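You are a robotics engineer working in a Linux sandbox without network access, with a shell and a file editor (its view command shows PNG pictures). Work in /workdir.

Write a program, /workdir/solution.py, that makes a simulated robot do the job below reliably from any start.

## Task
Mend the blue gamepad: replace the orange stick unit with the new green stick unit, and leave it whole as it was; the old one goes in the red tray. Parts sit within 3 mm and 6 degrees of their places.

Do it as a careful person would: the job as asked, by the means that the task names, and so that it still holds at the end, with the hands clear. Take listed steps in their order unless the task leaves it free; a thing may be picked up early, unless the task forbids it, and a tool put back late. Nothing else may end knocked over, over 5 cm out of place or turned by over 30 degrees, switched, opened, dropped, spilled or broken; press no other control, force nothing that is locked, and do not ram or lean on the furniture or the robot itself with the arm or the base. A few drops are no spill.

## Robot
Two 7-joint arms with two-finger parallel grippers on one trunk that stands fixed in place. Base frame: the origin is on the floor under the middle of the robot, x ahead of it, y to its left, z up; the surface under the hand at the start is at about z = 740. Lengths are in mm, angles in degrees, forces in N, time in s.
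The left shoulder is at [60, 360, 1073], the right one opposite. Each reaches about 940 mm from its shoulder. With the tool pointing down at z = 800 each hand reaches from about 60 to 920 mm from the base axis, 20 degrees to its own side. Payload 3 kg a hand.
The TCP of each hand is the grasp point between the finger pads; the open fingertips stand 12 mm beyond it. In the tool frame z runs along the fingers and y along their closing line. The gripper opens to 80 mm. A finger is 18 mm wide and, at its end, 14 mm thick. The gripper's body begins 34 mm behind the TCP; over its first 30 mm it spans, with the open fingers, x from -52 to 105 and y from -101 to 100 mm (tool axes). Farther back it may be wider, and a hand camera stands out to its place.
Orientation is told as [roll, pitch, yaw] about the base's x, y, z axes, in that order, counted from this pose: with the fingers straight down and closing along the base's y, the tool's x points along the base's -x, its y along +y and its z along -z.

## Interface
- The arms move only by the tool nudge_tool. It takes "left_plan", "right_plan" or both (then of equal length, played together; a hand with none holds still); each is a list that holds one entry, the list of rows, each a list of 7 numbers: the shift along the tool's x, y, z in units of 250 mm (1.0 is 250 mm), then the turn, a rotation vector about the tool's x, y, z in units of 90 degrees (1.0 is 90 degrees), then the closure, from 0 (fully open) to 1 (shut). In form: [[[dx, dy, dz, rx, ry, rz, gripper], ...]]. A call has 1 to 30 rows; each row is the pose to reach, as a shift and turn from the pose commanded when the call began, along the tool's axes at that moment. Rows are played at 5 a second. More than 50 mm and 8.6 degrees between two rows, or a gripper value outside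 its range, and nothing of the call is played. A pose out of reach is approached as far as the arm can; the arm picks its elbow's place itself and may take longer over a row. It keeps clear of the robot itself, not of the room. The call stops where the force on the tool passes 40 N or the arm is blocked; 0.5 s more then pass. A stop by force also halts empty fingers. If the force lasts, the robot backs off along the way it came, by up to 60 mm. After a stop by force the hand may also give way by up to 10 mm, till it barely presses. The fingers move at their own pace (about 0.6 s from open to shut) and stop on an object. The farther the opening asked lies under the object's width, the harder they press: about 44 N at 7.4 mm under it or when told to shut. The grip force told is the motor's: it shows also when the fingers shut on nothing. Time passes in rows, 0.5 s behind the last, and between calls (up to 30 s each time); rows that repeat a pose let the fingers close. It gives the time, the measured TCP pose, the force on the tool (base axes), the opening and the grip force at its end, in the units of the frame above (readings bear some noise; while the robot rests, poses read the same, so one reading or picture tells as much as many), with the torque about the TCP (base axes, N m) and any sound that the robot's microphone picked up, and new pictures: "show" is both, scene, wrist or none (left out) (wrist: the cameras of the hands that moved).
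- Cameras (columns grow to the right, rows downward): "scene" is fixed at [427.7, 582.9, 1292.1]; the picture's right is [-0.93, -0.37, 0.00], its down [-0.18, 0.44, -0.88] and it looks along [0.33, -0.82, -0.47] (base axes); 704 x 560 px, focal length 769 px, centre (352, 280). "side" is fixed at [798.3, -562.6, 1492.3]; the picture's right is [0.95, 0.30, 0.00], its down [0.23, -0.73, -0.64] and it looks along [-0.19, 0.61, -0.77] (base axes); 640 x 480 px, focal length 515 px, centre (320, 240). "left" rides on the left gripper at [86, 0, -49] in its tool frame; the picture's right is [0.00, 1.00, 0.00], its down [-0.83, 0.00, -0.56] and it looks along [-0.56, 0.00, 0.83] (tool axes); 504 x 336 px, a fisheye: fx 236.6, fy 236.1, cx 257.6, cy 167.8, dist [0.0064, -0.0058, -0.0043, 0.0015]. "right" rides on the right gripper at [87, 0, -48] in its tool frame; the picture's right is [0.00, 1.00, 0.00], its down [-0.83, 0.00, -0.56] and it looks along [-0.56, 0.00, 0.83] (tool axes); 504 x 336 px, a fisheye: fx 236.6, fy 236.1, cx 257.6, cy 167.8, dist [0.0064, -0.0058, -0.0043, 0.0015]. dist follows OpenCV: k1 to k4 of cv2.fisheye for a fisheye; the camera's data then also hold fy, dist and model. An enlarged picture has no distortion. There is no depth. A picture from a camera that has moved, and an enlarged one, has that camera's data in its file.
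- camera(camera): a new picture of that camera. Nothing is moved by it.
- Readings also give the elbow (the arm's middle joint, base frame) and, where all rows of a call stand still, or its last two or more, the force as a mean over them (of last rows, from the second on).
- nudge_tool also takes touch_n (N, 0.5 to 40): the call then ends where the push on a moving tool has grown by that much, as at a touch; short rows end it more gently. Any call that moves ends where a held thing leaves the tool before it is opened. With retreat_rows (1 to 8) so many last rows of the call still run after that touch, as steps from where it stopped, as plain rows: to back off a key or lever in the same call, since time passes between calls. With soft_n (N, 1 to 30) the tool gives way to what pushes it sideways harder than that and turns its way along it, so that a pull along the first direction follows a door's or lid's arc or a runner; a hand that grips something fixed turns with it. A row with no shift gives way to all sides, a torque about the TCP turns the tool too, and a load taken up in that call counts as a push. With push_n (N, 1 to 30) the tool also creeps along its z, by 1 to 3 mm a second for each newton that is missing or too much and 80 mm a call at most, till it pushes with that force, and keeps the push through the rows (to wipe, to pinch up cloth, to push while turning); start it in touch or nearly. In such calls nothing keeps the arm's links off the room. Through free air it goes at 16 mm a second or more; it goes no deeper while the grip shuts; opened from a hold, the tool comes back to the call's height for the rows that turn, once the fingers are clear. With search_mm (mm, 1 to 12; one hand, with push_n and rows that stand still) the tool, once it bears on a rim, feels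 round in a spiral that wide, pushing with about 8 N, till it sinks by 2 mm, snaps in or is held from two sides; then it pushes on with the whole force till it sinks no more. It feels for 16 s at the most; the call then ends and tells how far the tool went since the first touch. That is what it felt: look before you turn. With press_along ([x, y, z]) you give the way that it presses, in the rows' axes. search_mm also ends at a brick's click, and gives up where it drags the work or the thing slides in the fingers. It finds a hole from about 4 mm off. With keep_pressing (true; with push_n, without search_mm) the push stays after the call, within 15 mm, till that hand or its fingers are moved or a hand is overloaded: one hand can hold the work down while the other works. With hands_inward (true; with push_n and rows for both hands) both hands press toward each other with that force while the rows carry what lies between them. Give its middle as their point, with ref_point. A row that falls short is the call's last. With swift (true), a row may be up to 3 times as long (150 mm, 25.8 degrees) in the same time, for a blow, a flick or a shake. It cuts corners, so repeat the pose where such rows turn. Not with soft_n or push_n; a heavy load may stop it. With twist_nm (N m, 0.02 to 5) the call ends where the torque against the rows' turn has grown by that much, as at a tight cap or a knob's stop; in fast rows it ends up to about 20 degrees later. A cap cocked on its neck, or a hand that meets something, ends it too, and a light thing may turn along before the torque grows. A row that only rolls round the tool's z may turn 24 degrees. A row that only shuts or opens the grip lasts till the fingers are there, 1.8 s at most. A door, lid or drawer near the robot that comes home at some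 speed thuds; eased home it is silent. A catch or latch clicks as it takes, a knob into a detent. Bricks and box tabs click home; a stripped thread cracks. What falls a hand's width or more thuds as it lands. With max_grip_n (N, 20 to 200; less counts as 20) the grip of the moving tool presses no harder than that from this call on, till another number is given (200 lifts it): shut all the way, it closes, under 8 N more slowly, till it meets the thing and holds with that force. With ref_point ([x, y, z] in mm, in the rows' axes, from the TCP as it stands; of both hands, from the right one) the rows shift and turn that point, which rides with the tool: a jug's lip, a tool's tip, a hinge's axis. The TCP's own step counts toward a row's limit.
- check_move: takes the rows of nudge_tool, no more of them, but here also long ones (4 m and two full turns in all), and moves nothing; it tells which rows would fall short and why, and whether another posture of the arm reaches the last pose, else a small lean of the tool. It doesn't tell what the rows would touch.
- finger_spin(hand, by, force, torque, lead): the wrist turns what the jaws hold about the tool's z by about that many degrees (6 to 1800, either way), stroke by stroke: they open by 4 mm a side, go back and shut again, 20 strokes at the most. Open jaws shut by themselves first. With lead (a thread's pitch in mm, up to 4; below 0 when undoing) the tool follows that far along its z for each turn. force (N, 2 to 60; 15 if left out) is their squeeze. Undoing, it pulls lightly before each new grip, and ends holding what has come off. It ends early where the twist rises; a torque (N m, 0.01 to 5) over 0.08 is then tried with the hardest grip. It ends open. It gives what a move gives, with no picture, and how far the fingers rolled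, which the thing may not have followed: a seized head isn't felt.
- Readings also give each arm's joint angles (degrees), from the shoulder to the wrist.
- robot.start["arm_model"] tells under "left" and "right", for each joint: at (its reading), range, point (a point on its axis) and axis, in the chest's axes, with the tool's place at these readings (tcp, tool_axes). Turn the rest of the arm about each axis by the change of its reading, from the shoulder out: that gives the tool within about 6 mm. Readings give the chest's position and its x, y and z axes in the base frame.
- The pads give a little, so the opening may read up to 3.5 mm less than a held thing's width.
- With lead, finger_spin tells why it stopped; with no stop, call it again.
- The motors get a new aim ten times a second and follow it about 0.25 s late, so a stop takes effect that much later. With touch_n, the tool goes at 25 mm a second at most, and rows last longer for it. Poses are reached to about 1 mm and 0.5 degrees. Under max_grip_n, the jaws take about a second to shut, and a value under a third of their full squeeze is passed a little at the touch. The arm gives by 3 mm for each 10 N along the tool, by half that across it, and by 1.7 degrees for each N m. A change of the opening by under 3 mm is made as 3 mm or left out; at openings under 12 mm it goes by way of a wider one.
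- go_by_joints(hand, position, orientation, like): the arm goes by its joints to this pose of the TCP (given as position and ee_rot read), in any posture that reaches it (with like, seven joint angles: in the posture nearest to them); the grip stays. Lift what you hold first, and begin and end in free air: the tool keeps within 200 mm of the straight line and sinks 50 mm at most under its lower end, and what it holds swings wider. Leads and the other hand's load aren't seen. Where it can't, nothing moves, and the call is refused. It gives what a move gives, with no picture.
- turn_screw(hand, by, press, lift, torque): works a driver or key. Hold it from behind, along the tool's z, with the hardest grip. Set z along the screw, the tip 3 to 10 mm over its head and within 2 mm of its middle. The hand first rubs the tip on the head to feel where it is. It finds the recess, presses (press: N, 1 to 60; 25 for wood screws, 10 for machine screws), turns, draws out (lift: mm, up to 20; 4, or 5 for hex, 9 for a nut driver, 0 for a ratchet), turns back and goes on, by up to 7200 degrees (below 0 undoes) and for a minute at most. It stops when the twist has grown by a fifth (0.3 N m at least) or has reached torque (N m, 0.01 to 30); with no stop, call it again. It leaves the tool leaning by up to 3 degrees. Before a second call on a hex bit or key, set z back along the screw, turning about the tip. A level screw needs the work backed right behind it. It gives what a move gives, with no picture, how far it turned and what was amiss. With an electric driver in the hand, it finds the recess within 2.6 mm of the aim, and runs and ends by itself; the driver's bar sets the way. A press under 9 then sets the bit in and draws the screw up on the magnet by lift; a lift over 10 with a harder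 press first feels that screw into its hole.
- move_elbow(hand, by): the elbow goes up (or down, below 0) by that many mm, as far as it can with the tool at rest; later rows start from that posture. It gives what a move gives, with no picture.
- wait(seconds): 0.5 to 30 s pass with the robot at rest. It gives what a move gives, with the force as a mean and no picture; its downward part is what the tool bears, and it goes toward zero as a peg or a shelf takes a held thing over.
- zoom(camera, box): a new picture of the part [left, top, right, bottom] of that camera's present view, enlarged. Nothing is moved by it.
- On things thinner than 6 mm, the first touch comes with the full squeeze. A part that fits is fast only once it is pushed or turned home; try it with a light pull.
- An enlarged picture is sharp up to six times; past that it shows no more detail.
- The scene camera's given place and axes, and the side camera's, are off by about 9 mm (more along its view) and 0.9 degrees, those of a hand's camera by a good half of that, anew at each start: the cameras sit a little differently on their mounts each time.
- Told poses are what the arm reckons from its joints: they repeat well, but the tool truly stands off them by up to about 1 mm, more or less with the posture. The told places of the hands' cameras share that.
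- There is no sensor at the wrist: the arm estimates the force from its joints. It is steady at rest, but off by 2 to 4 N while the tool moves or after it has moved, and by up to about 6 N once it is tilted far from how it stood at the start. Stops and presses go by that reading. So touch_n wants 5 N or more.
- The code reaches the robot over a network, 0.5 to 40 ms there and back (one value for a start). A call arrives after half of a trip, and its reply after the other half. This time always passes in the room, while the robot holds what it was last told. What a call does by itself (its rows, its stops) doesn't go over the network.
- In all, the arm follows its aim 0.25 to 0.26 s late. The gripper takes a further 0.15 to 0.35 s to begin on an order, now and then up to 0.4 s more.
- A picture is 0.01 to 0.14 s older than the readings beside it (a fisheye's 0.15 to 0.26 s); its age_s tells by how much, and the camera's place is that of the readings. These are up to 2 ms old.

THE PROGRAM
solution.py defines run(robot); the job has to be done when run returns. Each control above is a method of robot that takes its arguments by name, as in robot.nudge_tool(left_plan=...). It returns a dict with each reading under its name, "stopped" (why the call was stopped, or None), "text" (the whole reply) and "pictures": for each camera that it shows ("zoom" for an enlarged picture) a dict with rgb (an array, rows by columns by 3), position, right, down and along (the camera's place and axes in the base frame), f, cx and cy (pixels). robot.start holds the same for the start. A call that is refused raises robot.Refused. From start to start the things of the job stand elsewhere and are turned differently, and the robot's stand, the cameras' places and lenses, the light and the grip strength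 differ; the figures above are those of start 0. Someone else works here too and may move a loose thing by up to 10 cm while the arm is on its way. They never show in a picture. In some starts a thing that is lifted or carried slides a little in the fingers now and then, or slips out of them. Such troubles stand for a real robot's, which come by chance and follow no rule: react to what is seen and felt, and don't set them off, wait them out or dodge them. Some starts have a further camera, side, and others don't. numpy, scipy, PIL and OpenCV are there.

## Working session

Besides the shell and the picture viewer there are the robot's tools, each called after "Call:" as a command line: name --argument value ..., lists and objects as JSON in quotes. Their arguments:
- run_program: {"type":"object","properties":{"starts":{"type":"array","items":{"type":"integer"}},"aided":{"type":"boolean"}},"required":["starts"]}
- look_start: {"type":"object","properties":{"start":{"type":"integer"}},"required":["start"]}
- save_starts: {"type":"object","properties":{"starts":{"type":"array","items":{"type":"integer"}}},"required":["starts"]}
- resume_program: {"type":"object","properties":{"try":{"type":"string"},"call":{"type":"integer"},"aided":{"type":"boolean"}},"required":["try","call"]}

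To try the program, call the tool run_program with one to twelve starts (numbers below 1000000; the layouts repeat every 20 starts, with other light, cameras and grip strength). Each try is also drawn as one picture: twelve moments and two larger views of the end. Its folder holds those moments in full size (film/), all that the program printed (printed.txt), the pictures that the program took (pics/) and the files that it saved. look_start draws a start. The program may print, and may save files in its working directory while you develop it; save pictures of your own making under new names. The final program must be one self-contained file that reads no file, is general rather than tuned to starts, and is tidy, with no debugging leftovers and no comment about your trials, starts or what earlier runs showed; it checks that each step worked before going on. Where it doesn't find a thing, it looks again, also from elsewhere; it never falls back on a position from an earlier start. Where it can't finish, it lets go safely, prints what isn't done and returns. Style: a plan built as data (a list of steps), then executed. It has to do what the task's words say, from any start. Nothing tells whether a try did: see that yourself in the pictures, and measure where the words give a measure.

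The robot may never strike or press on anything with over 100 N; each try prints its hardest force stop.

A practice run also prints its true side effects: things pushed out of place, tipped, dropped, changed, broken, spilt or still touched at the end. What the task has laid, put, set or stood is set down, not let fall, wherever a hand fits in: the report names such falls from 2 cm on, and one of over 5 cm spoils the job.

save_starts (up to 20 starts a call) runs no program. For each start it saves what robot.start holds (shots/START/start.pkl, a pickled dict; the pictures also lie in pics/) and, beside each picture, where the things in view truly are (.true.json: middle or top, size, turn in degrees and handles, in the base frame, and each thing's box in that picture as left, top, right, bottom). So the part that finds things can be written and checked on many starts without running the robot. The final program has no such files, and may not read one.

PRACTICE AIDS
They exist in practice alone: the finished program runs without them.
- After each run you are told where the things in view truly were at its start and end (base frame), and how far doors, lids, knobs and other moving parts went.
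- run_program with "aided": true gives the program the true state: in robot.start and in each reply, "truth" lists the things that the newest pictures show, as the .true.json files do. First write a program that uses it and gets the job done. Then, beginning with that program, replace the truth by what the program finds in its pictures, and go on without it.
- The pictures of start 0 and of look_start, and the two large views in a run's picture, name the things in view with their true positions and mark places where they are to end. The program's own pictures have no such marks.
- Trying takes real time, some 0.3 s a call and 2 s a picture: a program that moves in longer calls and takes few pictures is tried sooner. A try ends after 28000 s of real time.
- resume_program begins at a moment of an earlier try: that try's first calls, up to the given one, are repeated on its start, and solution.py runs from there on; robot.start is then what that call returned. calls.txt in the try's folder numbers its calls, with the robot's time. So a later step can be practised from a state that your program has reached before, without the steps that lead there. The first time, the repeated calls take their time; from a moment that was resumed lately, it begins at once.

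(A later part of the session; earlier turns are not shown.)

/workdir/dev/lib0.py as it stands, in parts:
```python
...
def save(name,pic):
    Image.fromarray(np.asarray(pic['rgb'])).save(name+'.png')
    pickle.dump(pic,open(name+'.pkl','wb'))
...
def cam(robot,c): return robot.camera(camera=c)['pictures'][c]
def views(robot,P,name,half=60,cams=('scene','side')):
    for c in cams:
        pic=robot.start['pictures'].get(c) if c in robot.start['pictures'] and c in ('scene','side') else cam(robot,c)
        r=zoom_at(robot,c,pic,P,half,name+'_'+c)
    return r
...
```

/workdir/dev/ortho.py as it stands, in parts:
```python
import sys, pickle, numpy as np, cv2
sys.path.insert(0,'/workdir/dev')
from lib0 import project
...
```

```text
      ['left hand out of reach, approached as far as the arm can: row 2 (row 2: the arm would meet the other arm; short by 5.0 mm and 10.0 degrees)', "left joints allow a turn about the tool's z of: [0.0, 0.0]", 'stops so far: 1, the hardest at 40 N']
left -> [720.   45.  864.5] at [656.2 187.7 935.8] [0.0, -1.1, -2.9] F [0.6, 6.3, 7.4] open 80.0 0.0 stopped None t 44.6
      ['left hand out of reach, approached as far as the arm can: row 1 (row 1: the arm would meet the other arm; short by 35.0 mm and 5.0 degrees)', "left joints allow a turn about the tool's z of: [0.0, 0.0]", 'stops so far: 1, the hardest at 40 N']
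left -> [746.6  45.  828.2] at [666.1 187.  920.8] [-1.5, 3.3, -3.6] F [-1.0, 0.6, 1.1] open 80.0 0.1 stopped stopped in row 3 (left hand): the force on the tool passed its limit at 40 N (the readings are from after the stop); the commanded pose is now the measured one t 46.2
      ["left joints allow a turn about the tool's z of: [0.0, -10.0]", 'stops so far: 2, the hardest at 40 N', 'stopped in row 3 (left hand): the force on the tool passed its limit at 40 N (the readings are from after the stop); the commanded pose is now the measured one']

start 3: the program ran to its end; ended at 45 s after 67 calls; force stops 0; side effects: none; picture: runs/010_start3/film.png
truly, at the start (base frame, mm): green stick unit middle [804.0, 178.0, 763.0], turned 61.0 degrees; black thumb grip middle [676.0, 18.0, 787.0], turned -90.0 degrees; black thumb grip middle [676.0, -17.0, 787.0], turned -90.0 degrees; stick cover middle [679.0, 0.0, 771.0], turned -90.0 degrees; mend tray top [760.0, -195.0, 750.0], turned -90.0 degrees; blue gamepad middle [672.0, 0.0, 760.0], turned -90.0 degrees; brown work board middle [700.0, 0.0, 762.0], turned -90.0 degrees; red tray middle [760.0, -195.0, 757.0], turned -90.0 degrees; blue patch lead middle [654.0, -528.0, 742.0]; blue jack plug middle [788.0, -426.0, 746.0], turned -90.0 degrees
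truly, at the end (base frame, mm): green stick unit middle [804.0, 178.0, 763.0], turned 61.0 degrees; black thumb grip middle [676.0, 18.0, 787.0], turned -90.0 degrees; black thumb grip middle [676.0, -17.0, 787.0], turned -90.0 degrees; stick cover middle [679.0, 0.0, 771.0], turned -90.0 degrees; mend tray top [760.0, -195.0, 750.0], turned -90.0 degrees; blue gamepad middle [672.0, 0.0, 760.0], turned -90.0 degrees; brown work board middle [700.0, 0.0, 762.0], turned -90.0 degrees; red tray middle [760.0, -195.0, 757.0], turned -90.0 degrees; yellow cloth middle [649.0, 552.0, 763.0], its own corners [[647.0, 558.0, 741.0], [619.0, 457.0, 741.0], [631.0, 527.0, 800.0], [670.0, 670.0, 741.0]], 22% lying open; blue gamepad leaflet middle [959.0, 81.0, 873.0], turned -87.0 degrees
n about the tool's z of: [0.0, -320.0]"]
right -> [ 579. -330.  980.] at [664.4   7.5 835. ] [23.1, 6.7, -118.1] F [0.1, -0.4, -1.2] open 79.8 0.0 stopped None t 33.3
      ['right hand out of reach, approached as far as the arm can: row 1 (row 1: joint 2, 7 at its end (1 is at the shoulder); short by 22.0 mm and 1.0 degrees)', "right joints allow a turn about the tool's z of: [0.0, -320.0]"]
left -> [639. 150. 980.] at [631.4 160.6 980.9] [0.1, 0.0, 0.0] F [-0.1, -2.0, 0.4] open 80.0 0.0 stopped None t 35.5
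      ['left hand out of reach, approached as far as the arm can: row 8 (row 8: the arm would meet the other arm; short by 13.0 mm and 0.0 degrees)', "left joints allow a turn about the tool's z of: [0.0, -40.0]"]
left -> [639. 150. 980.] at [631.5 160.5 981. ] [0.0, 0.0, 0.1] F [0.0, -2.1, 0.3] open 0.0 24.7 stopped None t 37.7
      ["left joints allow a turn about the tool's z of: [0.0, -40.0]"]
left -> [639. 150. 980.] at [631.5 160.5 981. ] [0.0, 0.0, 0.1] F [0.0, -2.1, 0.2] open 80.0 0.1 stopped None t 39.8
      ["left joints allow a turn about the tool's z of: [0.0, -40.0]"]
left -> [669.8   0.  870.1] at [631.5 160.5 981. ] [0.0, 0.0, 0.1] F [0.0, -2.2, 0.3] open 80.0 0.1 stopped None t 40.5
      ['left hand out of reach, approached as far as the arm can: row 1 (row 1: the arm would meet the other arm; short by 38.0 mm and 0.0 degrees)', "left joints allow a turn about the tool's z of: [0.0, -40.0]"]
left -> [679.    9.2 870.1] at [631.5 160.5 981. ] [0.0, 0.0, 0.1] F [0.0, -2.1, 0.3] open 80.0 0.2 stopped None t 41.3
      ['left hand out of reach, approached as far as the arm can: row 1 (row 1: the arm would meet the other arm; short by 1.0 mm and 8.0 degrees)', "left joints allow a turn about the tool's z of: [0.0, -40.0]"]
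left -> [631.7   0.  857.6] at [632.5 155.5 979.4] [2.1, -2.4, 10.3] F [0.4, -2.1, -0.5] open 80.0 0.0 stopped None t 42.2
      ['left hand out of reach, approached as far as the arm can: row 2 (row 2: the arm would meet the other arm; short by 3.0 mm and 5.0 degrees)', "left joints allow a turn about the tool's z of: [0.0, -30.0]"]
left -> [765.  178.  866.5] at [725.3 354.3 942.8] [1.9, 12.8, 10.5] F [0.2, -1.0, -1.3] open 80.0 0.1 stopped None t 44.1
      ["left joints allow a turn about the tool's z of: [240.0, -120.0]"]
left -> [791.6 178.  830.2] at [735.7 358.2 898.8] [2.0, 22.6, 10.9] F [1.4, 0.2, -1.4] open 80.0 0.1 stopped None t 45.3
      ["left joints allow a turn about the tool's z of: [230.0, -120.0]"]

start 7: the program ran to its end; ended at 49 s after 67 calls; force stops 0; side effects: none; picture: runs/010_start7/film.png
truly, at the start (base frame, mm): green stick unit middle [755.0, 105.0, 763.0], turned 45.0 degrees; black thumb grip middle [626.0, -82.0, 787.0], turned -90.0 degrees; black thumb grip middle [626.0, -117.0, 787.0], turned -90.0 degrees; stick cover middle [629.0, -100.0, 771.0], turned -90.0 degrees; mend tray top [710.0, -295.0, 750.0], turned -90.0 degrees; blue gamepad middle [622.0, -100.0, 760.0], turned -90.0 degrees; brown work board middle [650.0, -100.0, 762.0], turned -90.0 degrees; red tray middle [710.0, -295.0, 757.0], turned -90.0 degrees; yellow cloth middle [599.0, 452.0, 763.0], its own corners [[597.0, 458.0, 741.0], [569.0, 357.0, 741.0], [582.0, 427.0, 800.0], [620.0, 570.0, 741.0]], 22% lying open
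truly, at the end (base frame, mm): green stick unit middle [755.0, 105.0, 763.0], turned 45.0 degrees; black thumb grip middle [626.0, -82.0, 787.0], turned -90.0 degrees; black thumb grip middle [626.0, -117.0, 787.0], turned -90.0 degrees; stick cover middle [629.0, -100.0, 771.0], turned -90.0 degrees; mend tray top [710.0, -295.0, 750.0], turned -90.0 degrees; blue gamepad middle [622.0, -100.0, 760.0], turned -90.0 degrees; brown work board middle [650.0, -100.0, 762.0], turned -90.0 degrees; red tray middle [710.0, -295.0, 757.0], turned -90.0 degrees; blue gamepad leaflet middle [913.0, -172.0, 873.0], turned -87.0 degrees; yellow cloth middle [599.0, 452.0, 763.0], its own corners [[597.0, 458.0, 741.0], [569.0, 357.0, 741.0], [582.0, 427.0, 800.0], [620.0, 570.0, 741.0]], 22% lying open
open 79.9 0.1 stopped None t 34.9
      ['right hand out of reach, approached as far as the arm can: row 1 (row 1: joint 7 at its end (1 is at the shoulder); short by 33.0 mm and 0.0 degrees)', "right joints allow a turn about the tool's z of: [0.0, -320.0]"]
left -> [589.  50. 980.] at [575.7  78.2 982.3] [0.2, 0.1, 0.0] F [-0.7, 0.0, 0.7] open 79.9 0.1 stopped None t 37.9
      ['left hand out of reach, approached as far as the arm can: row 7 (row 7: the arm would meet the other arm; short by 32.0 mm and 0.0 degrees)', "left joints allow a turn about the tool's z of: [0.0, 0.0]"]
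left -> [589.  50. 980.] at [575.6  78.6 982.5] [0.1, 0.1, 0.0] F [-1.4, -0.5, 1.0] open 0.0 30.7 stopped None t 39.9
      ["left joints allow a turn about the tool's z of: [0.0, 0.0]"]
left -> [589.  50. 980.] at [575.6  78.6 982.5] [0.1, 0.1, 0.0] F [-1.4, -0.3, 1.1] open 79.7 0.0 stopped None t 42.0
      ["left joints allow a turn about the tool's z of: [0.0, 0.0]"]
left -> [ 619.8 -100.   870.1] at [575.6  78.6 982.4] [0.1, 0.1, 0.0] F [-1.3, -0.4, 1.2] open 79.7 0.0 stopped None t 42.7
      ['left hand out of reach, approached as far as the arm can: row 1 (row 1: the arm would meet the other arm; short by 38.0 mm and 0.0 degrees)', "left joints allow a turn about the tool's z of: [0.0, 0.0]"]
left -> [629.  -90.8 870.1] at [577.5  80.4 982.7] [0.1, 0.2, -19.3] F [-1.8, 1.0, 1.0] open 79.7 0.1 stopped None t 45.0
      ['left hand out of reach, approached as far as the arm can: row 3 (row 3: the arm would meet the other arm; short by 0.0 mm and 3.0 degrees)', "left joints allow a turn about the tool's z of: [0.0, -20.0]"]
left -> [ 581.7 -100.   857.6] at [577.5  79.9 982.7] [0.2, -0.1, -17.9] F [-2.8, -0.2, 0.4] open 79.7 0.1 stopped None t 45.8
      ['left hand out of reach, approached as far as the arm can: row 1 (row 1: the arm would meet the other arm; short by 3.0 mm and 6.0 degrees)', "left joints allow a turn about the tool's z of: [0.0, -20.0]"]
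left -> [716.  105.  866.5] at [759.5 236.6 935.4] [0.2, 14.8, -17.9] F [-0.1, -0.1, -0.5] open 79.7 0.0 stopped None t 47.9
      ["left joints allow a turn about the tool's z of: [220.0, -110.0]"]
left -> [742.6 105.  830.2] at [767.2 234.3 900. ] [0.5, 22.8, -17.6] F [0.6, 1.7, -1.4] open 79.7 0.0 stopped None t 49.4
      ['left hand out of reach, approached as far as the arm can: row 2 (row 2: the arm is stretched; short by 9.0 mm and 2.0 degrees)', "left joints allow a turn about the tool's z of: [210.0, -120.0]"]

start 9: the program ran to its end; ended at 45 s after 67 calls; force stops 0; side effects: none; picture: runs/010_start9/film.png
truly, at the start (base frame, mm): green stick unit middle [739.0, 257.0, 761.0], turned -125.0 degrees; black thumb grip middle [726.0, 68.0, 787.0], turned -90.0 degrees; black thumb grip middle [726.0, 33.0, 787.0], turned -90.0 degrees; stick cover middle [729.0, 50.0, 771.0], turned -90.0 degrees; mend tray top [810.0, -145.0, 750.0], turned -90.0 degrees; red tray middle [810.0, -145.0, 757.0], turned -90.0 degrees; blue gamepad middle [722.0, 50.0, 760.0], turned -90.0 degrees; brown work board middle [750.0, 50.0, 762.0], turned -90.0 degrees; blue jack plug middle [838.0, -376.0, 746.0], turned -90.0 degrees; blue patch lead middle [704.0, -478.0, 742.0]; yellow patch lead middle [729.0, -478.0, 742.0]
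truly, at the end (base frame, mm): green stick unit middle [739.0, 257.0, 761.0], turned -125.0 degrees; black thumb grip middle [726.0, 68.0, 787.0], turned -90.0 degrees; black thumb grip middle [726.0, 33.0, 787.0], turned -90.0 degrees; stick cover middle [729.0, 50.0, 771.0], turned -90.0 degrees; mend tray top [810.0, -145.0, 750.0], turned -90.0 degrees; blue gamepad middle [722.0, 50.0, 760.0], turned -90.0 degrees; brown work board middle [750.0, 50.0, 762.0], turned -90.0 degrees; red tray middle [810.0, -145.0, 757.0], turned -90.0 degrees; yellow cloth middle [699.0, 602.0, 763.0], its own corners [[697.0, 608.0, 741.0], [669.0, 507.0, 741.0], [681.0, 577.0, 800.0], [720.0, 720.0, 741.0]], 22% lying open; blue gamepad leaflet middle [1006.0, 48.0, 873.0], turned -87.0 degrees
rm can: row 1 (row 1: joint 2, 7 at its end (1 is at the shoulder); short by 1.0 mm and 7.0 degrees)', "right joints allow a turn about the tool's z of: [0.0, -320.0]"]
right -> [ 629. -280.  980.] at [698.3  57.2 836.8] [23.9, 5.8, -111.1] F [0.3, -0.6, -1.3] open 80.1 0.0 stopped None t 32.9
      ['right hand out of reach, approached as far as the arm can: row 1 (row 1: joint 2, 7 at its end (1 is at the shoulder); short by 12.0 mm and 1.0 degrees)', "right joints allow a turn about the tool's z of: [0.0, -320.0]"]
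left -> [689. 200. 980.] at [689.1 198.9 980.7] [0.1, 0.0, 0.1] F [-0.4, 0.2, -0.2] open 80.1 0.3 stopped None t 35.0
      ["left joints allow a turn about the tool's z of: [190.0, -40.0]"]
left -> [689. 200. 980.] at [689.  199.5 979.6] [0.1, 0.0, 0.1] F [-0.3, -0.1, -0.9] open 0.0 25.6 stopped None t 36.9
      ["left joints allow a turn about the tool's z of: [190.0, -40.0]"]
left -> [689. 200. 980.] at [689.  199.5 979.7] [0.1, 0.0, 0.1] F [-0.3, -0.2, -0.8] open 79.8 0.1 stopped None t 38.8
      ["left joints allow a turn about the tool's z of: [190.0, -40.0]"]
left -> [719.8  50.  870.1] at [694.6 169.8 958.1] [0.1, 0.0, 0.1] F [-0.2, -1.2, -1.1] open 79.8 0.0 stopped None t 39.8
      ['left hand out of reach, approached as far as the arm can: row 2 (row 2: the arm would meet the other arm; short by 38.0 mm and 0.0 degrees)', "left joints allow a turn about the tool's z of: [0.0, -20.0]"]
left -> [729.   59.2 870.1] at [695.1 169.9 958.3] [0.1, 0.0, 0.1] F [-0.4, -1.8, -1.2] open 79.8 0.1 stopped None t 40.5
      ['left hand out of reach, approached as far as the arm can: row 1 (row 1: the arm would meet the other arm; short by 1.0 mm and 8.0 degrees)', "left joints allow a turn about the tool's z of: [0.0, -20.0]"]
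left -> [681.7  50.  857.6] at [696.8 160.5 955.9] [3.0, -4.2, 16.6] F [-0.1, -0.3, 0.1] open 79.8 0.1 stopped None t 41.6
      ['left hand out of reach, approached as far as the arm can: row 3 (row 3: the arm would meet the other arm; short by 3.0 mm and 6.0 degrees)', "left joints allow a turn about the tool's z of: [10.0, 0.0]"]
left -> [700.  257.  864.5] at [655.8 364.4 966.3] [3.0, 10.7, 17.5] F [-0.3, -0.9, 1.2] open 79.8 0.1 stopped None t 43.7
      ["left joints allow a turn about the tool's z of: [230.0, -110.0]"]
left -> [726.6 257.  828.2] at [665.6 370.3 922.7] [3.2, 20.7, 18.0] F [-0.7, -2.3, -0.6] open 79.8 0.0 stopped None t 44.8
      ["left joints allow a turn about the tool's z of: [250.0, -110.0]"]

start 10: the program ran to its end; ended at 48 s after 67 calls; force stops 0; side effects: none; picture: runs/010_start10/film.png
truly, at the start (base frame, mm): green stick unit middle [839.0, 188.0, 759.0], turned -17.0 degrees; black thumb grip middle [676.0, 18.0, 787.0], turned -90.0 degrees; black thumb grip middle [676.0, -17.0, 787.0], turned -90.0 degrees; stick cover middle [679.0, 0.0, 771.0], turned -90.0 degrees; mend tray top [760.0, -195.0, 750.0], turned -90.0 degrees; red tray middle [760.0, -195.0, 757.0], turned -90.0 degrees; blue gamepad middle [672.0, 0.0, 760.0], turned -90.0 degrees; brown work board middle [700.0, 0.0, 762.0], turned -90.0 degrees; blue patch lead middle [654.0, -528.0, 742.0]; blue jack plug middle [788.0, -426.0, 746.0], turned -90.0 degrees; yellow patch lead middle [679.0, -528.0, 742.0]; white patch lead middle [704.0, -528.0, 742.0]
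truly, at the end (base frame, mm): green stick unit middle [839.0, 188.0, 759.0], turned -17.0 degrees; black thumb grip middle [676.0, 18.0, 787.0], turned -90.0 degrees; black thumb grip middle [676.0, -17.0, 787.0], turned -90.0 degrees; stick cover middle [679.0, 0.0, 771.0], turned -90.0 degrees; mend tray top [760.0, -195.0, 750.0], turned -90.0 degrees; blue gamepad middle [672.0, 0.0, 760.0], turned -90.0 degrees; brown work board middle [700.0, 0.0, 762.0], turned -90.0 degrees; red tray middle [760.0, -195.0, 757.0], turned -90.0 degrees; yellow cloth middle [649.0, 552.0, 763.0], its own corners [[647.0, 558.0, 741.0], [619.0, 457.0, 741.0], [631.0, 527.0, 800.0], [670.0, 670.0, 741.0]], 22% lying open; blue gamepad leaflet middle [965.0, 0.0, 873.0], turned -90.0 degrees
 the arm can: row 1 (row 1: joint 2, 7 at its end (1 is at the shoulder); short by 1.0 mm and 8.0 degrees)', "right joints allow a turn about the tool's z of: [0.0, -320.0]"]
right -> [ 579. -330.  980.] at [662.7   3.3 834.1] [23.4, 6.4, -118.5] F [-0.9, -1.2, -0.6] open 79.9 0.1 stopped None t 35.1
      ['right hand out of reach, approached as far as the arm can: row 1 (row 1: joint 2, 7 at its end (1 is at the shoulder); short by 24.0 mm and 0.0 degrees)', "right joints allow a turn about the tool's z of: [0.0, -320.0]"]
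left -> [639. 150. 980.] at [638.7 149.9 979.8] [0.1, 0.0, 0.0] F [-0.9, -0.3, -1.7] open 79.9 0.0 stopped None t 37.2
      ["left joints allow a turn about the tool's z of: [0.0, -40.0]"]
left -> [639. 150. 980.] at [638.7 149.8 980.1] [0.0, -0.1, 0.0] F [-0.6, -0.1, 0.9] open 0.0 29.3 stopped None t 39.2
      ["left joints allow a turn about the tool's z of: [0.0, -40.0]"]
left -> [639. 150. 980.] at [638.7 149.8 980.1] [0.0, -0.1, 0.0] F [-0.6, -0.2, 0.8] open 79.7 0.0 stopped None t 41.5
      ["left joints allow a turn about the tool's z of: [0.0, -40.0]"]
left -> [669.8   0.  870.1] at [639.7 147.8 978.5] [0.0, -0.1, 0.0] F [-0.8, 0.2, 1.5] open 79.7 0.0 stopped None t 42.2
      ['left hand out of reach, approached as far as the arm can: row 1 (row 1: the arm would meet the other arm; short by 35.0 mm and 0.0 degrees)', "left joints allow a turn about the tool's z of: [0.0, -30.0]"]
left -> [679.    9.2 870.1] at [639.7 148.  978.5] [0.0, -0.1, 0.0] F [-0.8, 0.2, 1.6] open 79.7 0.0 stopped None t 43.0
      ['left hand out of reach, approached as far as the arm can: row 1 (row 1: the arm would meet the other arm; short by 1.0 mm and 8.0 degrees)', "left joints allow a turn about the tool's z of: [0.0, -30.0]"]
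left -> [631.7   0.  857.6] at [641.3 139.3 975.8] [2.9, -4.0, 16.6] F [-0.1, -2.3, 0.3] open 79.7 0.0 stopped None t 44.2
      ['left hand out of reach, approached as far as the arm can: row 3 (row 3: the arm would meet the other arm; short by 3.0 mm and 6.0 degrees)', "left joints allow a turn about the tool's z of: [0.0, -10.0]"]
left -> [800.  188.  862.5] at [738.3 367.2 931.1] [3.0, 10.9, 17.3] F [-2.2, -0.4, -0.2] open 79.7 0.1 stopped None t 46.6
      ["left joints allow a turn about the tool's z of: [240.0, -110.0]"]
left -> [826.6 188.  826.2] at [749.6 372.8 888.2] [3.3, 20.7, 18.1] F [1.0, -0.2, 0.9] open 79.7 0.0 stopped None t 47.9
      ["left joints allow a turn about the tool's z of: [240.0, -110.0]"]

start 12: the program ran to its end; ended at 44 s after 67 calls; force stops 0; side effects: none; picture: runs/010_start12/film.png
truly, at the start (base frame, mm): green stick unit middle [722.0, -137.0, 761.0], turned -173.0 degrees; black thumb grip middle [626.0, -82.0, 787.0], turned -90.0 degrees; black thumb grip middle [626.0, -117.0, 787.0], turned -90.0 degrees; stick cover middle [629.0, -100.0, 771.0], turned -90.0 degrees; mend tray top [710.0, -295.0, 750.0], turned -90.0 degrees; blue gamepad middle [622.0, -100.0, 760.0], turned -90.0 degrees; brown work board middle [650.0, -100.0, 762.0], turned -90.0 degrees; blue gamepad leaflet middle [904.0, -75.0, 873.0], turned -92.0 degrees; red tray middle [710.0, -295.0, 757.0], turned -90.0 degrees; yellow cloth middle [599.0, 452.0, 763.0], its own corners [[597.0, 458.0, 741.0], [569.0, 357.0, 741.0], [582.0, 427.0, 800.0], [620.0, 570.0, 741.0]], 22% lying open
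truly, at the end (base frame, mm): green stick unit middle [722.0, -137.0, 761.0], turned -173.0 degrees; green stick unit middle [626.0, -117.0, 772.0], turned -90.0 degrees; black thumb grip middle [626.0, -82.0, 787.0], turned -90.0 degrees; black thumb grip middle [626.0, -117.0, 787.0], turned -90.0 degrees; stick cover middle [629.0, -100.0, 771.0], turned -90.0 degrees; orange stick unit middle [626.0, -82.0, 772.0], turned -90.0 degrees; mend tray top [710.0, -295.0, 750.0], turned -90.0 degrees; blue gamepad middle [622.0, -100.0, 760.0], turned -90.0 degrees; brown work board middle [650.0, -100.0, 762.0], turned -90.0 degrees; red tray middle [710.0, -295.0, 757.0], turned -90.0 degrees; blue gamepad leaflet middle [904.0, -75.0, 873.0], turned -92.0 degrees; yellow cloth middle [599.0, 452.0, 763.0], its own corners [[597.0, 458.0, 741.0], [569.0, 357.0, 741.0], [582.0, 427.0, 800.0], [620.0, 570.0, 741.0]], 22% lying open
l's z of: [0.0, -320.0]"]
right -> [ 529. -430.  980.] at [628.2 -98.2 833.9] [21.8, 8.2, -130.8] F [-0.4, -2.4, -0.3] open 79.7 0.1 stopped None t 33.0
      ['right hand out of reach, approached as far as the arm can: row 1 (row 1: joint 7 at its end (1 is at the shoulder); short by 32.0 mm and 0.0 degrees)', "right joints allow a turn about the tool's z of: [0.0, -320.0]"]
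left -> [589.  50. 980.] at [545.2 142.4 988.6] [0.0, 0.0, 0.0] F [-0.7, -1.3, -0.1] open 79.9 0.1 stopped None t 34.6
      ['left hand out of reach, approached as far as the arm can: row 5 (row 5: the arm would meet the other arm; short by 30.0 mm and 0.0 degrees)', "left joints allow a turn about the tool's z of: [0.0, -90.0]"]
left -> [589.  50. 980.] at [545.2 142.7 988.6] [0.0, 0.0, 0.0] F [-0.8, -1.3, -0.1] open 0.0 18.6 stopped None t 36.6
      ["left joints allow a turn about the tool's z of: [0.0, -90.0]"]
left -> [589.  50. 980.] at [545.2 142.7 988.6] [0.0, 0.0, 0.0] F [-0.7, -1.3, -0.1] open 79.9 0.1 stopped None t 38.5
      ["left joints allow a turn about the tool's z of: [0.0, -90.0]"]
left -> [ 619.8 -100.   870.1] at [545.2 142.7 988.6] [0.0, 0.0, 0.0] F [-0.7, -1.3, -0.1] open 79.9 0.0 stopped None t 39.2
      ['left hand out of reach, approached as far as the arm can: row 1 (row 1: the arm would meet the other arm; short by 38.0 mm and 0.0 degrees)', "left joints allow a turn about the tool's z of: [0.0, -90.0]"]
left -> [629.  -90.8 870.1] at [545.2 142.7 988.6] [0.0, 0.0, 0.0] F [-0.7, -1.3, -0.1] open 79.9 0.0 stopped None t 40.0
      ['left hand out of reach, approached as far as the arm can: row 1 (row 1: the arm would meet the other arm; short by 1.0 mm and 8.0 degrees)', "left joints allow a turn about the tool's z of: [0.0, -90.0]"]
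left -> [ 581.7 -100.   857.6] at [547.2 129.9 984.4] [4.0, -6.3, 23.7] F [-4.0, 0.2, -0.9] open 79.9 0.1 stopped None t 41.3
      ['left hand out of reach, approached as far as the arm can: row 4 (row 4: the arm would meet the other arm; short by 3.0 mm and 6.0 degrees)', "left joints allow a turn about the tool's z of: [10.0, 0.0]"]
left -> [ 683.  -137.   864.5] at [651.3 138.5 956.5] [4.1, 8.8, 24.9] F [-2.0, -0.2, 0.4] open 79.9 0.1 stopped None t 42.6
      ["left joints allow a turn about the tool's z of: [280.0, -80.0]"]
left -> [ 709.6 -137.   828.2] at [662.6 146.8 913.5] [4.3, 18.8, 25.5] F [-1.7, 0.0, 0.3] open 79.9 0.1 stopped None t 43.8
      ["left joints allow a turn about the tool's z of: [280.0, -90.0]"]

start 15: the program ran to its end; ended at 46 s after 67 calls; force stops 0; side effects: none; picture: runs/010_start15/film.png
truly, at the start (base frame, mm): green stick unit middle [793.0, 99.0, 758.0], turned -50.0 degrees; black thumb grip middle [626.0, 18.0, 787.0], turned -90.0 degrees; black thumb grip middle [626.0, -17.0, 787.0], turned -90.0 degrees; stick cover middle [629.0, 0.0, 771.0], turned -90.0 degrees; mend tray top [710.0, -195.0, 750.0], turned -90.0 degrees; blue gamepad middle [622.0, 0.0, 760.0], turned -90.0 degrees; brown work board middle [650.0, 0.0, 762.0], turned -90.0 degrees; yellow cloth middle [599.0, 552.0, 763.0], its own corners [[597.0, 558.0, 741.0], [569.0, 457.0, 741.0], [581.0, 527.0, 800.0], [620.0, 670.0, 741.0]], 22% lying open; red tray middle [710.0, -195.0, 757.0], turned -90.0 degrees; blue gamepad leaflet middle [920.0, 64.0, 873.0], turned -89.0 degrees; blue jack plug middle [738.0, -426.0, 746.0], turned -90.0 degrees; blue patch lead middle [604.0, -528.0, 742.0]; yellow patch lead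 middle [629.0, -528.0, 742.0]
truly, at the end (base frame, mm): green stick unit middle [793.0, 99.0, 758.0], turned -50.0 degrees; black thumb grip middle [626.0, 18.0, 787.0], turned -90.0 degrees; black thumb grip middle [626.0, -17.0, 787.0], turned -90.0 degrees; stick cover middle [629.0, 0.0, 771.0], turned -90.0 degrees; mend tray top [710.0, -195.0, 750.0], turned -90.0 degrees; blue gamepad middle [622.0, 0.0, 760.0], turned -90.0 degrees; brown work board middle [650.0, 0.0, 762.0], turned -90.0 degrees; red tray middle [710.0, -195.0, 757.0], turned -90.0 degrees; blue gamepad leaflet middle [920.0, 64.0, 873.0], turned -89.0 degrees; yellow cloth middle [599.0, 552.0, 763.0], its own corners [[597.0, 558.0, 741.0], [569.0, 457.0, 741.0], [581.0, 527.0, 800.0], [620.0, 670.0, 741.0]], 22% lying open
ow a turn about the tool's z of: [0.0, -320.0]"]
right -> [ 529. -330.  980.] at [616.5   6.5 834.8] [22.6, 6.8, -118.8] F [-1.0, 1.9, 1.3] open 79.9 0.1 stopped None t 34.3
      ['right hand out of reach, approached as far as the arm can: row 1 (row 1: joint 2, 7 at its end (1 is at the shoulder); short by 24.0 mm and 1.0 degrees)', "right joints allow a turn about the tool's z of: [0.0, -320.0]"]
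left -> [589. 150. 980.] at [585.7 158.  980.1] [0.1, 0.1, 0.0] F [-0.3, 0.3, 0.4] open 79.9 0.1 stopped None t 36.4
      ['left hand out of reach, approached as far as the arm can: row 7 (row 7: the arm would meet the other arm; short by 9.0 mm and 0.0 degrees)', "left joints allow a turn about the tool's z of: [0.0, -40.0]"]
left -> [589. 150. 980.] at [585.3 158.3 980.7] [0.0, 0.0, 0.1] F [-0.6, 0.3, 0.3] open 0.0 26.5 stopped None t 38.6
      ["left joints allow a turn about the tool's z of: [0.0, -40.0]"]
left -> [589. 150. 980.] at [585.3 158.3 980.7] [0.0, 0.0, 0.1] F [-0.5, 0.2, 0.3] open 79.5 0.1 stopped None t 40.7
      ["left joints allow a turn about the tool's z of: [0.0, -40.0]"]
left -> [619.8   0.  870.1] at [585.3 158.3 980.7] [0.0, 0.0, 0.1] F [-0.6, 0.3, 0.3] open 79.5 0.0 stopped None t 41.4
      ['left hand out of reach, approached as far as the arm can: row 1 (row 1: the arm would meet the other arm; short by 38.0 mm and 0.0 degrees)', "left joints allow a turn about the tool's z of: [0.0, -40.0]"]
left -> [629.    9.2 870.1] at [585.3 158.3 980.7] [0.0, 0.0, -0.4] F [-0.6, 0.1, 0.6] open 79.5 0.1 stopped None t 42.2
      ['left hand out of reach, approached as far as the arm can: row 1 (row 1: the arm would meet the other arm; short by 1.0 mm and 7.0 degrees)', "left joints allow a turn about the tool's z of: [0.0, -40.0]"]
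left -> [581.7   0.  857.6] at [585.9 154.1 979.5] [1.7, -1.6, 6.8] F [0.2, 0.2, 0.0] open 79.5 0.1 stopped None t 43.3
      ['left hand out of reach, approached as far as the arm can: row 2 (row 2: the arm would meet the other arm; short by 4.0 mm and 8.0 degrees)', "left joints allow a turn about the tool's z of: [0.0, -30.0]"]
left -> [754.   99.  861.5] at [733.  273.8 917.7] [1.4, 13.5, 6.9] F [-0.5, 1.0, 1.2] open 79.5 0.0 stopped None t 45.1
      ["left joints allow a turn about the tool's z of: [240.0, -110.0]"]
left -> [780.6  99.  825.2] at [742.5 275.1 873.6] [1.7, 23.4, 7.5] F [-0.7, 0.3, 1.2] open 79.5 0.1 stopped None t 46.3
      ["left joints allow a turn about the tool's z of: [240.0, -110.0]"]

start 18: the program ran to its end; ended at 47 s after 67 calls; force stops 0; side effects: none; picture: runs/010_start18/film.png
truly, at the start (base frame, mm): green stick unit middle [823.0, -67.0, 761.0], turned 78.0 degrees; black thumb grip middle [726.0, -32.0, 787.0], turned -90.0 degrees; black thumb grip middle [726.0, -67.0, 787.0], turned -90.0 degrees; stick cover middle [729.0, -50.0, 771.0], turned -90.0 degrees; mend tray top [810.0, -245.0, 750.0], turned -90.0 degrees; blue gamepad middle [722.0, -50.0, 760.0], turned -90.0 degrees; brown work board middle [750.0, -50.0, 762.0], turned -90.0 degrees
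truly, at the end (base frame, mm): green stick unit middle [823.0, -67.0, 761.0], turned 78.0 degrees; black thumb grip middle [726.0, -32.0, 787.0], turned -90.0 degrees; black thumb grip middle [726.0, -67.0, 787.0], turned -90.0 degrees; stick cover middle [729.0, -50.0, 771.0], turned -90.0 degrees; mend tray top [810.0, -245.0, 750.0], turned -90.0 degrees; blue gamepad middle [722.0, -50.0, 760.0], turned -90.0 degrees; brown work board middle [750.0, -50.0, 762.0], turned -90.0 degrees; red tray middle [810.0, -245.0, 757.0], turned -90.0 degrees; blue gamepad leaflet middle [1007.0, -72.0, 873.0], turned -93.0 degrees
, -1.2, 0.4] open 79.9 0.1 stopped None t 35.2
      ['right hand out of reach, approached as far as the arm can: row 1 (row 1: joint 2, 7 at its end (1 is at the shoulder); short by 22.0 mm and 1.0 degrees)', "right joints allow a turn about the tool's z of: [0.0, -320.0]"]
left -> [689. 100. 980.] at [689.  100.2 979.3] [0.1, 0.1, 0.0] F [-1.5, -1.3, -0.1] open 79.9 0.1 stopped None t 37.5
      ["left joints allow a turn about the tool's z of: [0.0, -40.0]"]
left -> [689. 100. 980.] at [689.1  99.7 979.6] [0.0, 0.0, 0.0] F [-2.3, -2.1, 1.2] open 0.0 26.4 stopped None t 39.8
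      ["left joints allow a turn about the tool's z of: [0.0, -40.0]"]
left -> [689. 100. 980.] at [689.1  99.7 979.6] [0.0, 0.0, 0.0] F [-2.2, -2.2, 1.3] open 79.9 0.1 stopped None t 41.8
      ["left joints allow a turn about the tool's z of: [0.0, -40.0]"]
left -> [719.8 -50.  870.1] at [690.4  92.9 974.9] [0.0, 0.0, 0.0] F [-0.7, -1.3, -1.0] open 79.9 0.1 stopped None t 42.5
      ['left hand out of reach, approached as far as the arm can: row 1 (row 1: the arm would meet the other arm; short by 28.0 mm and 0.0 degrees)', "left joints allow a turn about the tool's z of: [0.0, 0.0]"]
left -> [729.  -40.8 870.1] at [690.3  93.  974.8] [0.0, 0.0, -0.5] F [0.0, -1.5, -1.1] open 79.9 0.2 stopped None t 43.3
      ['left hand out of reach, approached as far as the arm can: row 1 (row 1: the arm would meet the other arm; short by 1.0 mm and 7.0 degrees)', "left joints allow a turn about the tool's z of: [0.0, 0.0]"]
left -> [681.7 -50.  857.6] at [690.4  93.  974.8] [0.0, 0.0, 0.0] F [-0.9, -2.7, -0.7] open 79.9 0.0 stopped None t 44.2
      ['left hand out of reach, approached as far as the arm can: row 1 (row 1: the arm would meet the other arm; short by 4.0 mm and 7.0 degrees)', "left joints allow a turn about the tool's z of: [0.0, 0.0]"]
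left -> [784.  -67.  864.5] at [766.3  78.8 945. ] [0.1, 11.8, -0.1] F [-1.0, -4.1, 0.7] open 79.9 0.1 stopped None t 45.8
      ['left hand out of reach, approached as far as the arm can: row 3 (row 3: the arm is stretched; short by 22.0 mm and 3.0 degrees)', "left joints allow a turn about the tool's z of: [230.0, -100.0]"]
left -> [810.6 -67.  828.2] at [766.2  78.9 944.1] [0.2, 11.8, -0.1] F [-1.6, -3.3, 0.9] open 79.9 0.0 stopped None t 46.6
      ['left hand out of reach, approached as far as the arm can: row 1 (row 1: the arm is stretched; short by 21.0 mm and 5.0 degrees)', "left joints allow a turn about the tool's z of: [230.0, -100.0]"]
```

```bash
cd /workdir; cat > dev/pm.py <<'E'
import sys,pickle,numpy as np
from PIL import Image, ImageDraw
def mont(items,cols=4,cell=(504,504),out='/workdir/pics/t.png'):
    rows=(len(items)+cols-1)//cols
    im=Image.new('RGB',(cell[0]*cols,cell[1]*rows))
    for i,it in enumerate(items):
        name=''
        if isinstance(it,tuple): name,it=it
        if isinstance(it,str):
            name=name or it.replace('runs/','').replace('pics/','')
            try: it=pickle.load(open(it,'rb'))['rgb'] if it.endswith('.pkl') else np.array(Image.open(it).convert('RGB'))
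            except Exception: continue
        a=Image.fromarray(np.asarray(it)); s=min(cell[0]/a.width,cell[1]/a.height); a=a.resize((int(a.width*s),int(a.height*s)),Image.LANCZOS)
        ImageDraw.Draw(a).text((3,3),name,fill=(255,255,0))
        im.paste(a,((i%cols)*cell[0],(i//cols)*cell[1]))
    im.save(out)
if __name__=='__main__':
    c=sys.argv[2].split('x'); mont(sys.argv[3:],int(sys.argv[1]),(int(c[0]),int(c[-1])))
E
python3 dev/pm.py 4 480x400 runs/010_start0/{f80,f40,f0,c0}.pkl runs/010_start1/{f0,c1,c2,c3}.pkl runs/010_start7/{f40,c4,c5,c0}.pkl; grep -h "out of reach" runs/010_start*/printed.txt | grep stretched | head
```

```text
      ['left hand out of reach, approached as far as the arm can: row 3 (row 3: the arm is stretched; short by 22.0 mm and 3.0 degrees)', "left joints allow a turn about the tool's z of: [230.0, -100.0]"]
      ['left hand out of reach, approached as far as the arm can: row 1 (row 1: the arm is stretched; short by 21.0 mm and 5.0 degrees)', "left joints allow a turn about the tool's z of: [230.0, -100.0]"]
      ['left hand out of reach, approached as far as the arm can: row 2 (row 2: the arm is stretched; short by 9.0 mm and 2.0 degrees)', "left joints allow a turn about the tool's z of: [210.0, -120.0]"]
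```

View /workdir/pics/t.png

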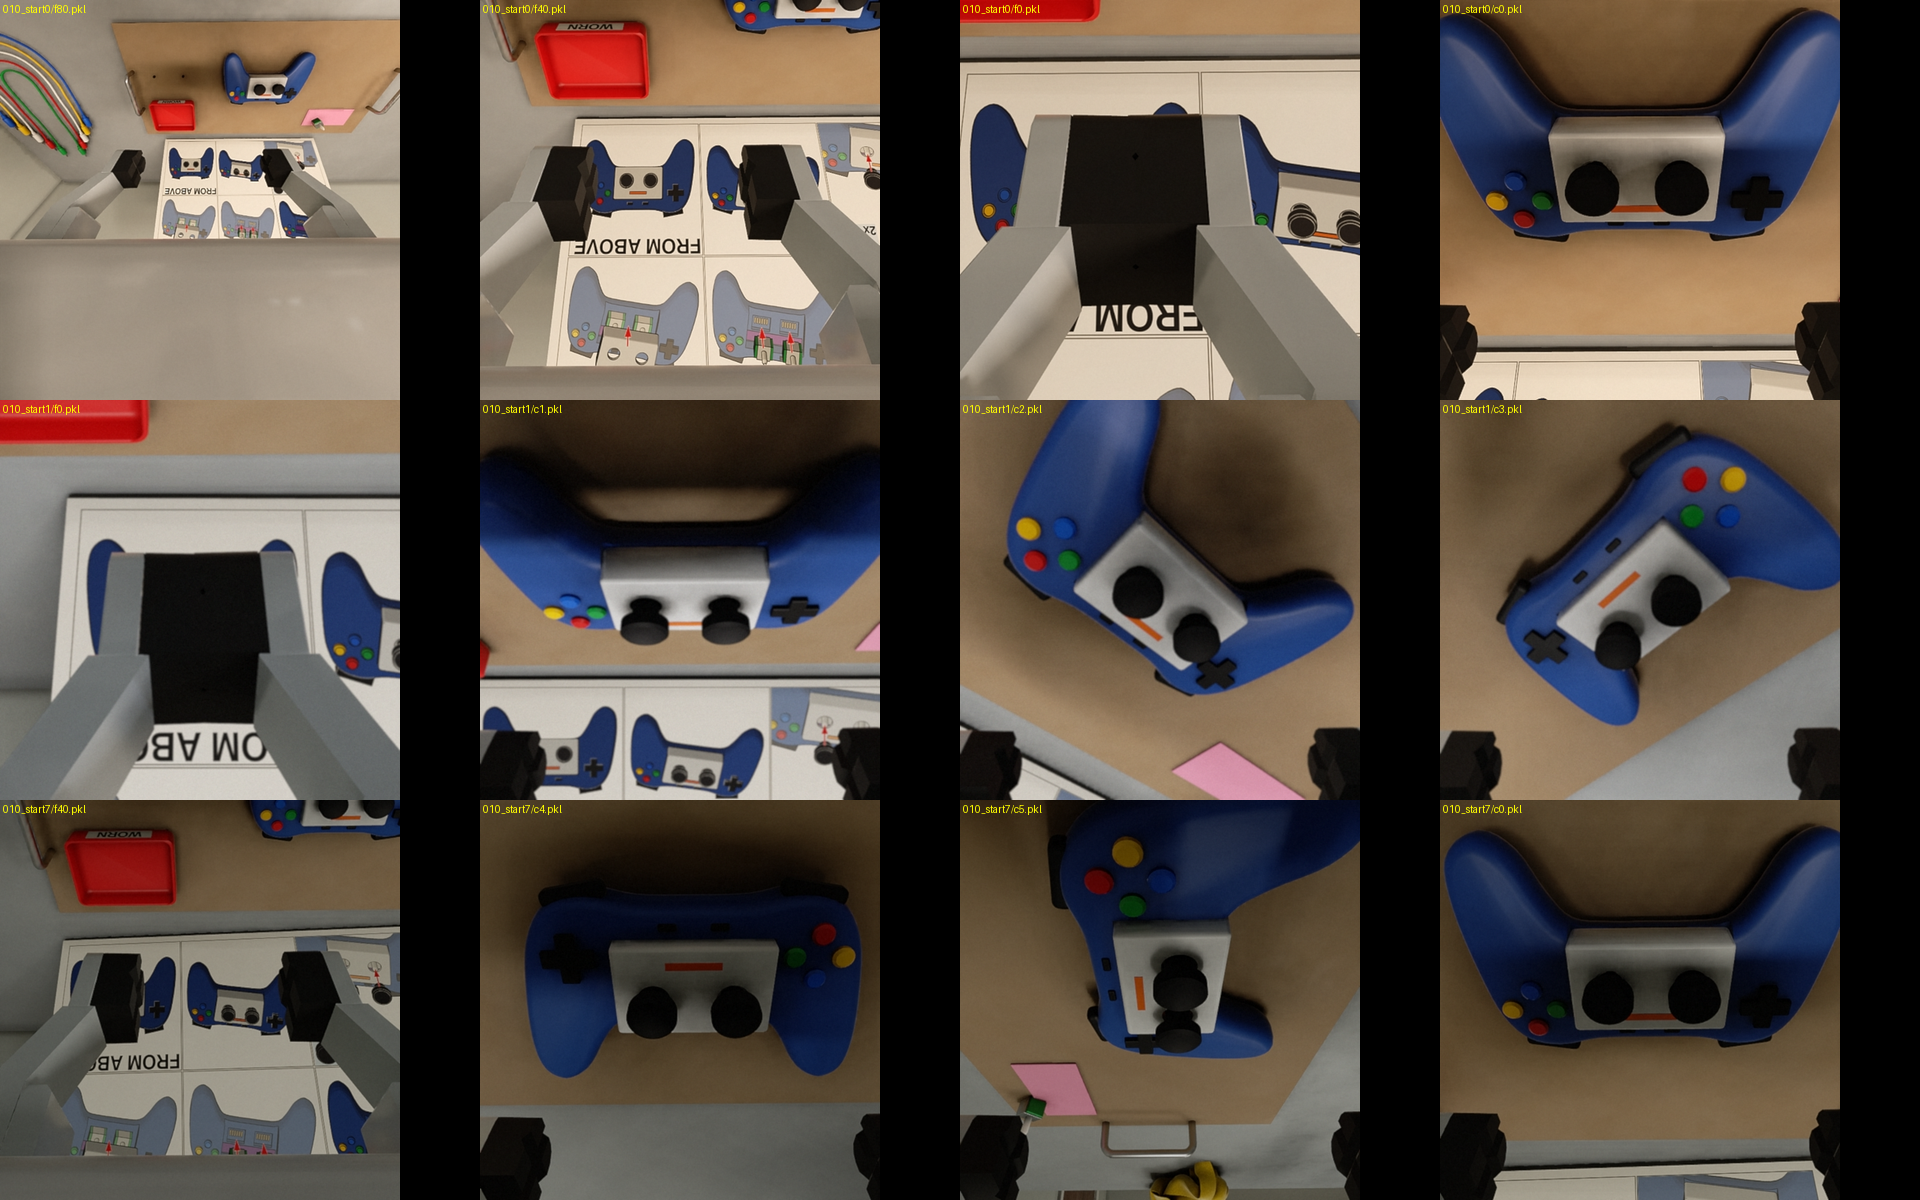

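```bash
cd /workdir; cat > dev/vis.py <<'E'
import numpy as np, cv2
from scipy.spatial import ConvexHull
from scipy.spatial.transform import Rotation
from scipy.optimize import least_squares
from scipy.ndimage import map_coordinates

def turn(vec): return Rotation.from_rotvec(vec, degrees=True).as_matrix()

class Pose:
    def __init__(self, p=(0,0,0), R=None):
        self.p=np.array(p,float); self.R=np.eye(3) if R is None else np.array(R,float)
    def __matmul__(self, o):
        if isinstance(o,Pose): return Pose(self.p+self.R@o.p, self.R@o.R)
        return self.p+np.asarray(o,float)@self.R.T
    def inv(self): return Pose(-self.R.T@self.p, self.R.T)
    @property
    def yaw(self): return np.degrees(np.arctan2(self.R[1,0],self.R[0,0]))
    @property
    def tilt(self): return np.degrees(np.arccos(np.clip(self.R[2,2],-1,1)))

MAPS={
 'not blue': lambda r,g,b: np.maximum(r,g)-b,
 'dark': lambda r,g,b: -(r+g+b)/3,
 'light': lambda r,g,b: (r+g+b)/3,
 'white': lambda r,g,b: np.minimum(np.minimum(r,g),b),
 'green': lambda r,g,b: g-np.maximum(r,b),
 'orange': lambda r,g,b: r-(g+b)/2,
}
class View:
    def __init__(self, pic, mount=None):
        self.pic=pic; self.rgb=np.asarray(pic['rgb'],np.float32)
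        self.told=Pose(pic['position'],Rotation.from_matrix(np.array([pic['right'],pic['down'],pic['along']]).T).as_matrix())
        self.cam=self.told@(mount or Pose())
        self.focal=np.array([pic['f'],pic.get('fy',pic['f'])]); self.centre=np.array([pic['cx'],pic['cy']])-.5
        self.dist=pic['dist'] if pic.get('model')=='fisheye' else None
        self.maps={}
    def project(self,P):
        q=(np.asarray(P,float)-self.cam.p)@self.cam.R
        if self.dist is None: return self.centre+self.focal*q[...,:2]/np.maximum(q[...,2:],1e-3)
        r=np.maximum(np.hypot(q[...,0],q[...,1]),1e-9); t=np.arctan2(r,q[...,2])
        bent=t*np.polyval([*self.dist[::-1],1],t*t)
        return self.centre+self.focal*q[...,:2]*(bent/r)[...,None]
    def ray(self,uv):
        q=(np.asarray(uv,float)-self.centre)/self.focal
        if self.dist is not None:
            r=np.maximum(np.linalg.norm(q,axis=-1),1e-9); t=r
            for _ in range(5): t=r/np.polyval([*self.dist[::-1],1],t*t)
            d=np.concatenate([q*(np.sin(t)/r)[...,None],np.cos(t)[...,None]],-1)
        else: d=np.concatenate([q,np.ones_like(q[...,:1])],-1)
        return (d/np.linalg.norm(d,axis=-1,keepdims=True))@self.cam.R.T
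    def on_level(self,uv,z):
        d=self.ray(uv); return self.cam.p+d*((z-self.cam.p[2])/d[...,2:])
    def map(self,name,blur=1.0):
        if (name,blur) not in self.maps:
            self.maps[name,blur]=cv2.GaussianBlur(MAPS[name](*np.moveaxis(self.rgb,-1,0)),(0,0),blur)
        return self.maps[name,blur]
    def sample(self,name,uv,blur=1.0):
        return map_coordinates(self.map(name,blur),[uv[...,1],uv[...,0]],order=1,mode='nearest')
    def inside(self,uv,margin=0):
        return ((uv>=margin)&(uv<=np.array(self.rgb.shape[1::-1])-1-margin)).all(-1)
E
cat > dev/ba0.py <<'E'
import sys,pickle; sys.path.insert(0,'/workdir/dev')
from vis import *
def blob(v,mask,P,rad):
    n,lab,st,ce=cv2.connectedComponentsWithStats(mask.astype(np.uint8))
    uv=v.project(P); s=v.focal[0]/np.linalg.norm(P-v.cam.p)
    best=None
    for i in range(1,n):
        d=np.linalg.norm(ce[i]-uv)/s
        if d<12 and rad[0]<st[i,4]/s**2<rad[1] and (best is None or d<best[0]): best=(d,ce[i])
    return None if best is None else best[1]
PTS={'red':[23,-53,-4],'yellow':[12,-64,-4],'green':[12,-42,-4],'dpad':[12,52,-4],'stripe':[14.5,0,2]}
res=[]
for s in [0,1,2,3,7,9,10,12,15,18]:
    obs=[];views=[]
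    for i in range(6):
        pic=pickle.load(open(f'/workdir/runs/010_start{s}/c{i}.pkl','rb')); v=View(pic); views.append(v)
        b=[t for t in pic['reading']['truth'] if t['name']=='brown work board'][0]['centre']; C=np.array([b[0]-21,b[1],778.])
        im=cv2.GaussianBlur(v.rgb,(0,0),.8); r,g,bl=np.moveaxis(im,-1,0)
        M={'red':(r>2*g)&(r>1.6*bl)&(r>25),'yellow':(r>2*bl)&(g>.55*r)&(g>1.8*bl),'green':(g>1.3*r)&(g>1.05*bl)&(g>15),'stripe':(r>1.7*g)&(r>2.5*bl)&(r>25)}
        for k in M:
            if k=='stripe' and i not in (3,4,5): continue
            c=blob(v,M[k],C+PTS[k],(20,120))
            if c is not None: obs.append((i,k,c))
    names=['red','yellow','green','stripe']
    def f(x):
        m=Pose(x[:3],turn(x[3:6])); out=[]
        for v in views: v.cam=v.told@m
        for i,k,c in obs:
            P=x[6+3*names.index(k):][:3]
            out+=list((views[i].project(P)-c)*np.linalg.norm(P-views[i].cam.p)/views[i].focal[0])
        return np.r_[out,x[:3]/5*.3,x[3:6]/.5*.3]
    x0=np.r_[np.zeros(6),np.concatenate([C+PTS[k] for k in names])]
    o=least_squares(f,x0)
    print(s,len(obs),'rms %.2f'%o.fun[:-6].std(),np.round(o.x[:6],2),np.round(o.x[6:].reshape(-1,3)-C,1).tolist())
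E
python3 dev/ba0.py
```

```text
0 12 rms 0.20 [ 0.95  6.79  3.61  0.09  0.2  -0.24] [[26.0, -55.4, -10.4], [15.2, -66.3, -9.9], [15.0, -44.8, -9.9], [14.6, 0.6, -2.5]]
1 21 rms 0.22 [-1.34 -1.33  2.91 -0.02  0.05  0.79] [[23.3, -50.5, -4.5], [13.2, -60.4, -4.7], [13.5, -40.7, -4.3], [13.0, 0.6, 1.6]]
2 21 rms 0.28 [ 2.59  4.22  2.67  0.19 -1.02 -0.27] [[25.2, -57.4, -6.6], [14.1, -68.4, -6.6], [14.3, -46.3, -6.4], [14.0, -1.2, 0.5]]
3 21 rms 0.33 [ 1.72 -5.37  8.97 -0.69  0.26  0.35] [[24.4, -53.5, -5.0], [13.7, -63.8, -5.1], [14.1, -43.1, -4.6], [14.2, 0.3, 1.7]]
7 21 rms 0.20 [-3.11  4.38  2.37  0.08 -0.55  0.35] [[24.0, -53.5, -4.8], [13.7, -63.8, -4.9], [13.7, -43.3, -4.6], [13.1, -0.8, 1.4]]
9 21 rms 0.45 [ 0.2  -1.09  7.08  0.2  -0.38 -0.77] [[24.8, -50.5, -3.5], [14.9, -60.7, -3.6], [14.7, -40.8, -3.3], [13.4, 0.2, 2.7]]
10 21 rms 0.25 [ 1.07  3.42  4.79 -0.08  0.2   0.16] [[24.0, -52.6, -5.0], [13.7, -62.9, -5.0], [13.8, -42.6, -4.6], [13.0, 0.2, 1.0]]
12 21 rms 0.20 [ 0.   -3.38  2.03 -0.79 -0.02 -0.06] [[25.1, -53.2, -5.6], [14.4, -63.9, -5.8], [14.4, -42.7, -5.3], [13.8, 1.4, 1.6]]
15 21 rms 0.20 [-0.32 -2.6   1.07 -1.26 -0.18  0.27] [[23.9, -53.1, -5.3], [13.2, -63.4, -5.4], [13.6, -42.6, -5.0], [13.8, 0.4, 2.0]]
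18 21 rms 0.26 [ 4.09 -5.38  4.63 -0.96 -0.47  0.63] [[23.1, -52.1, -4.6], [12.8, -62.0, -4.7], [13.3, -42.1, -4.2], [13.6, -0.9, 2.0]]
```

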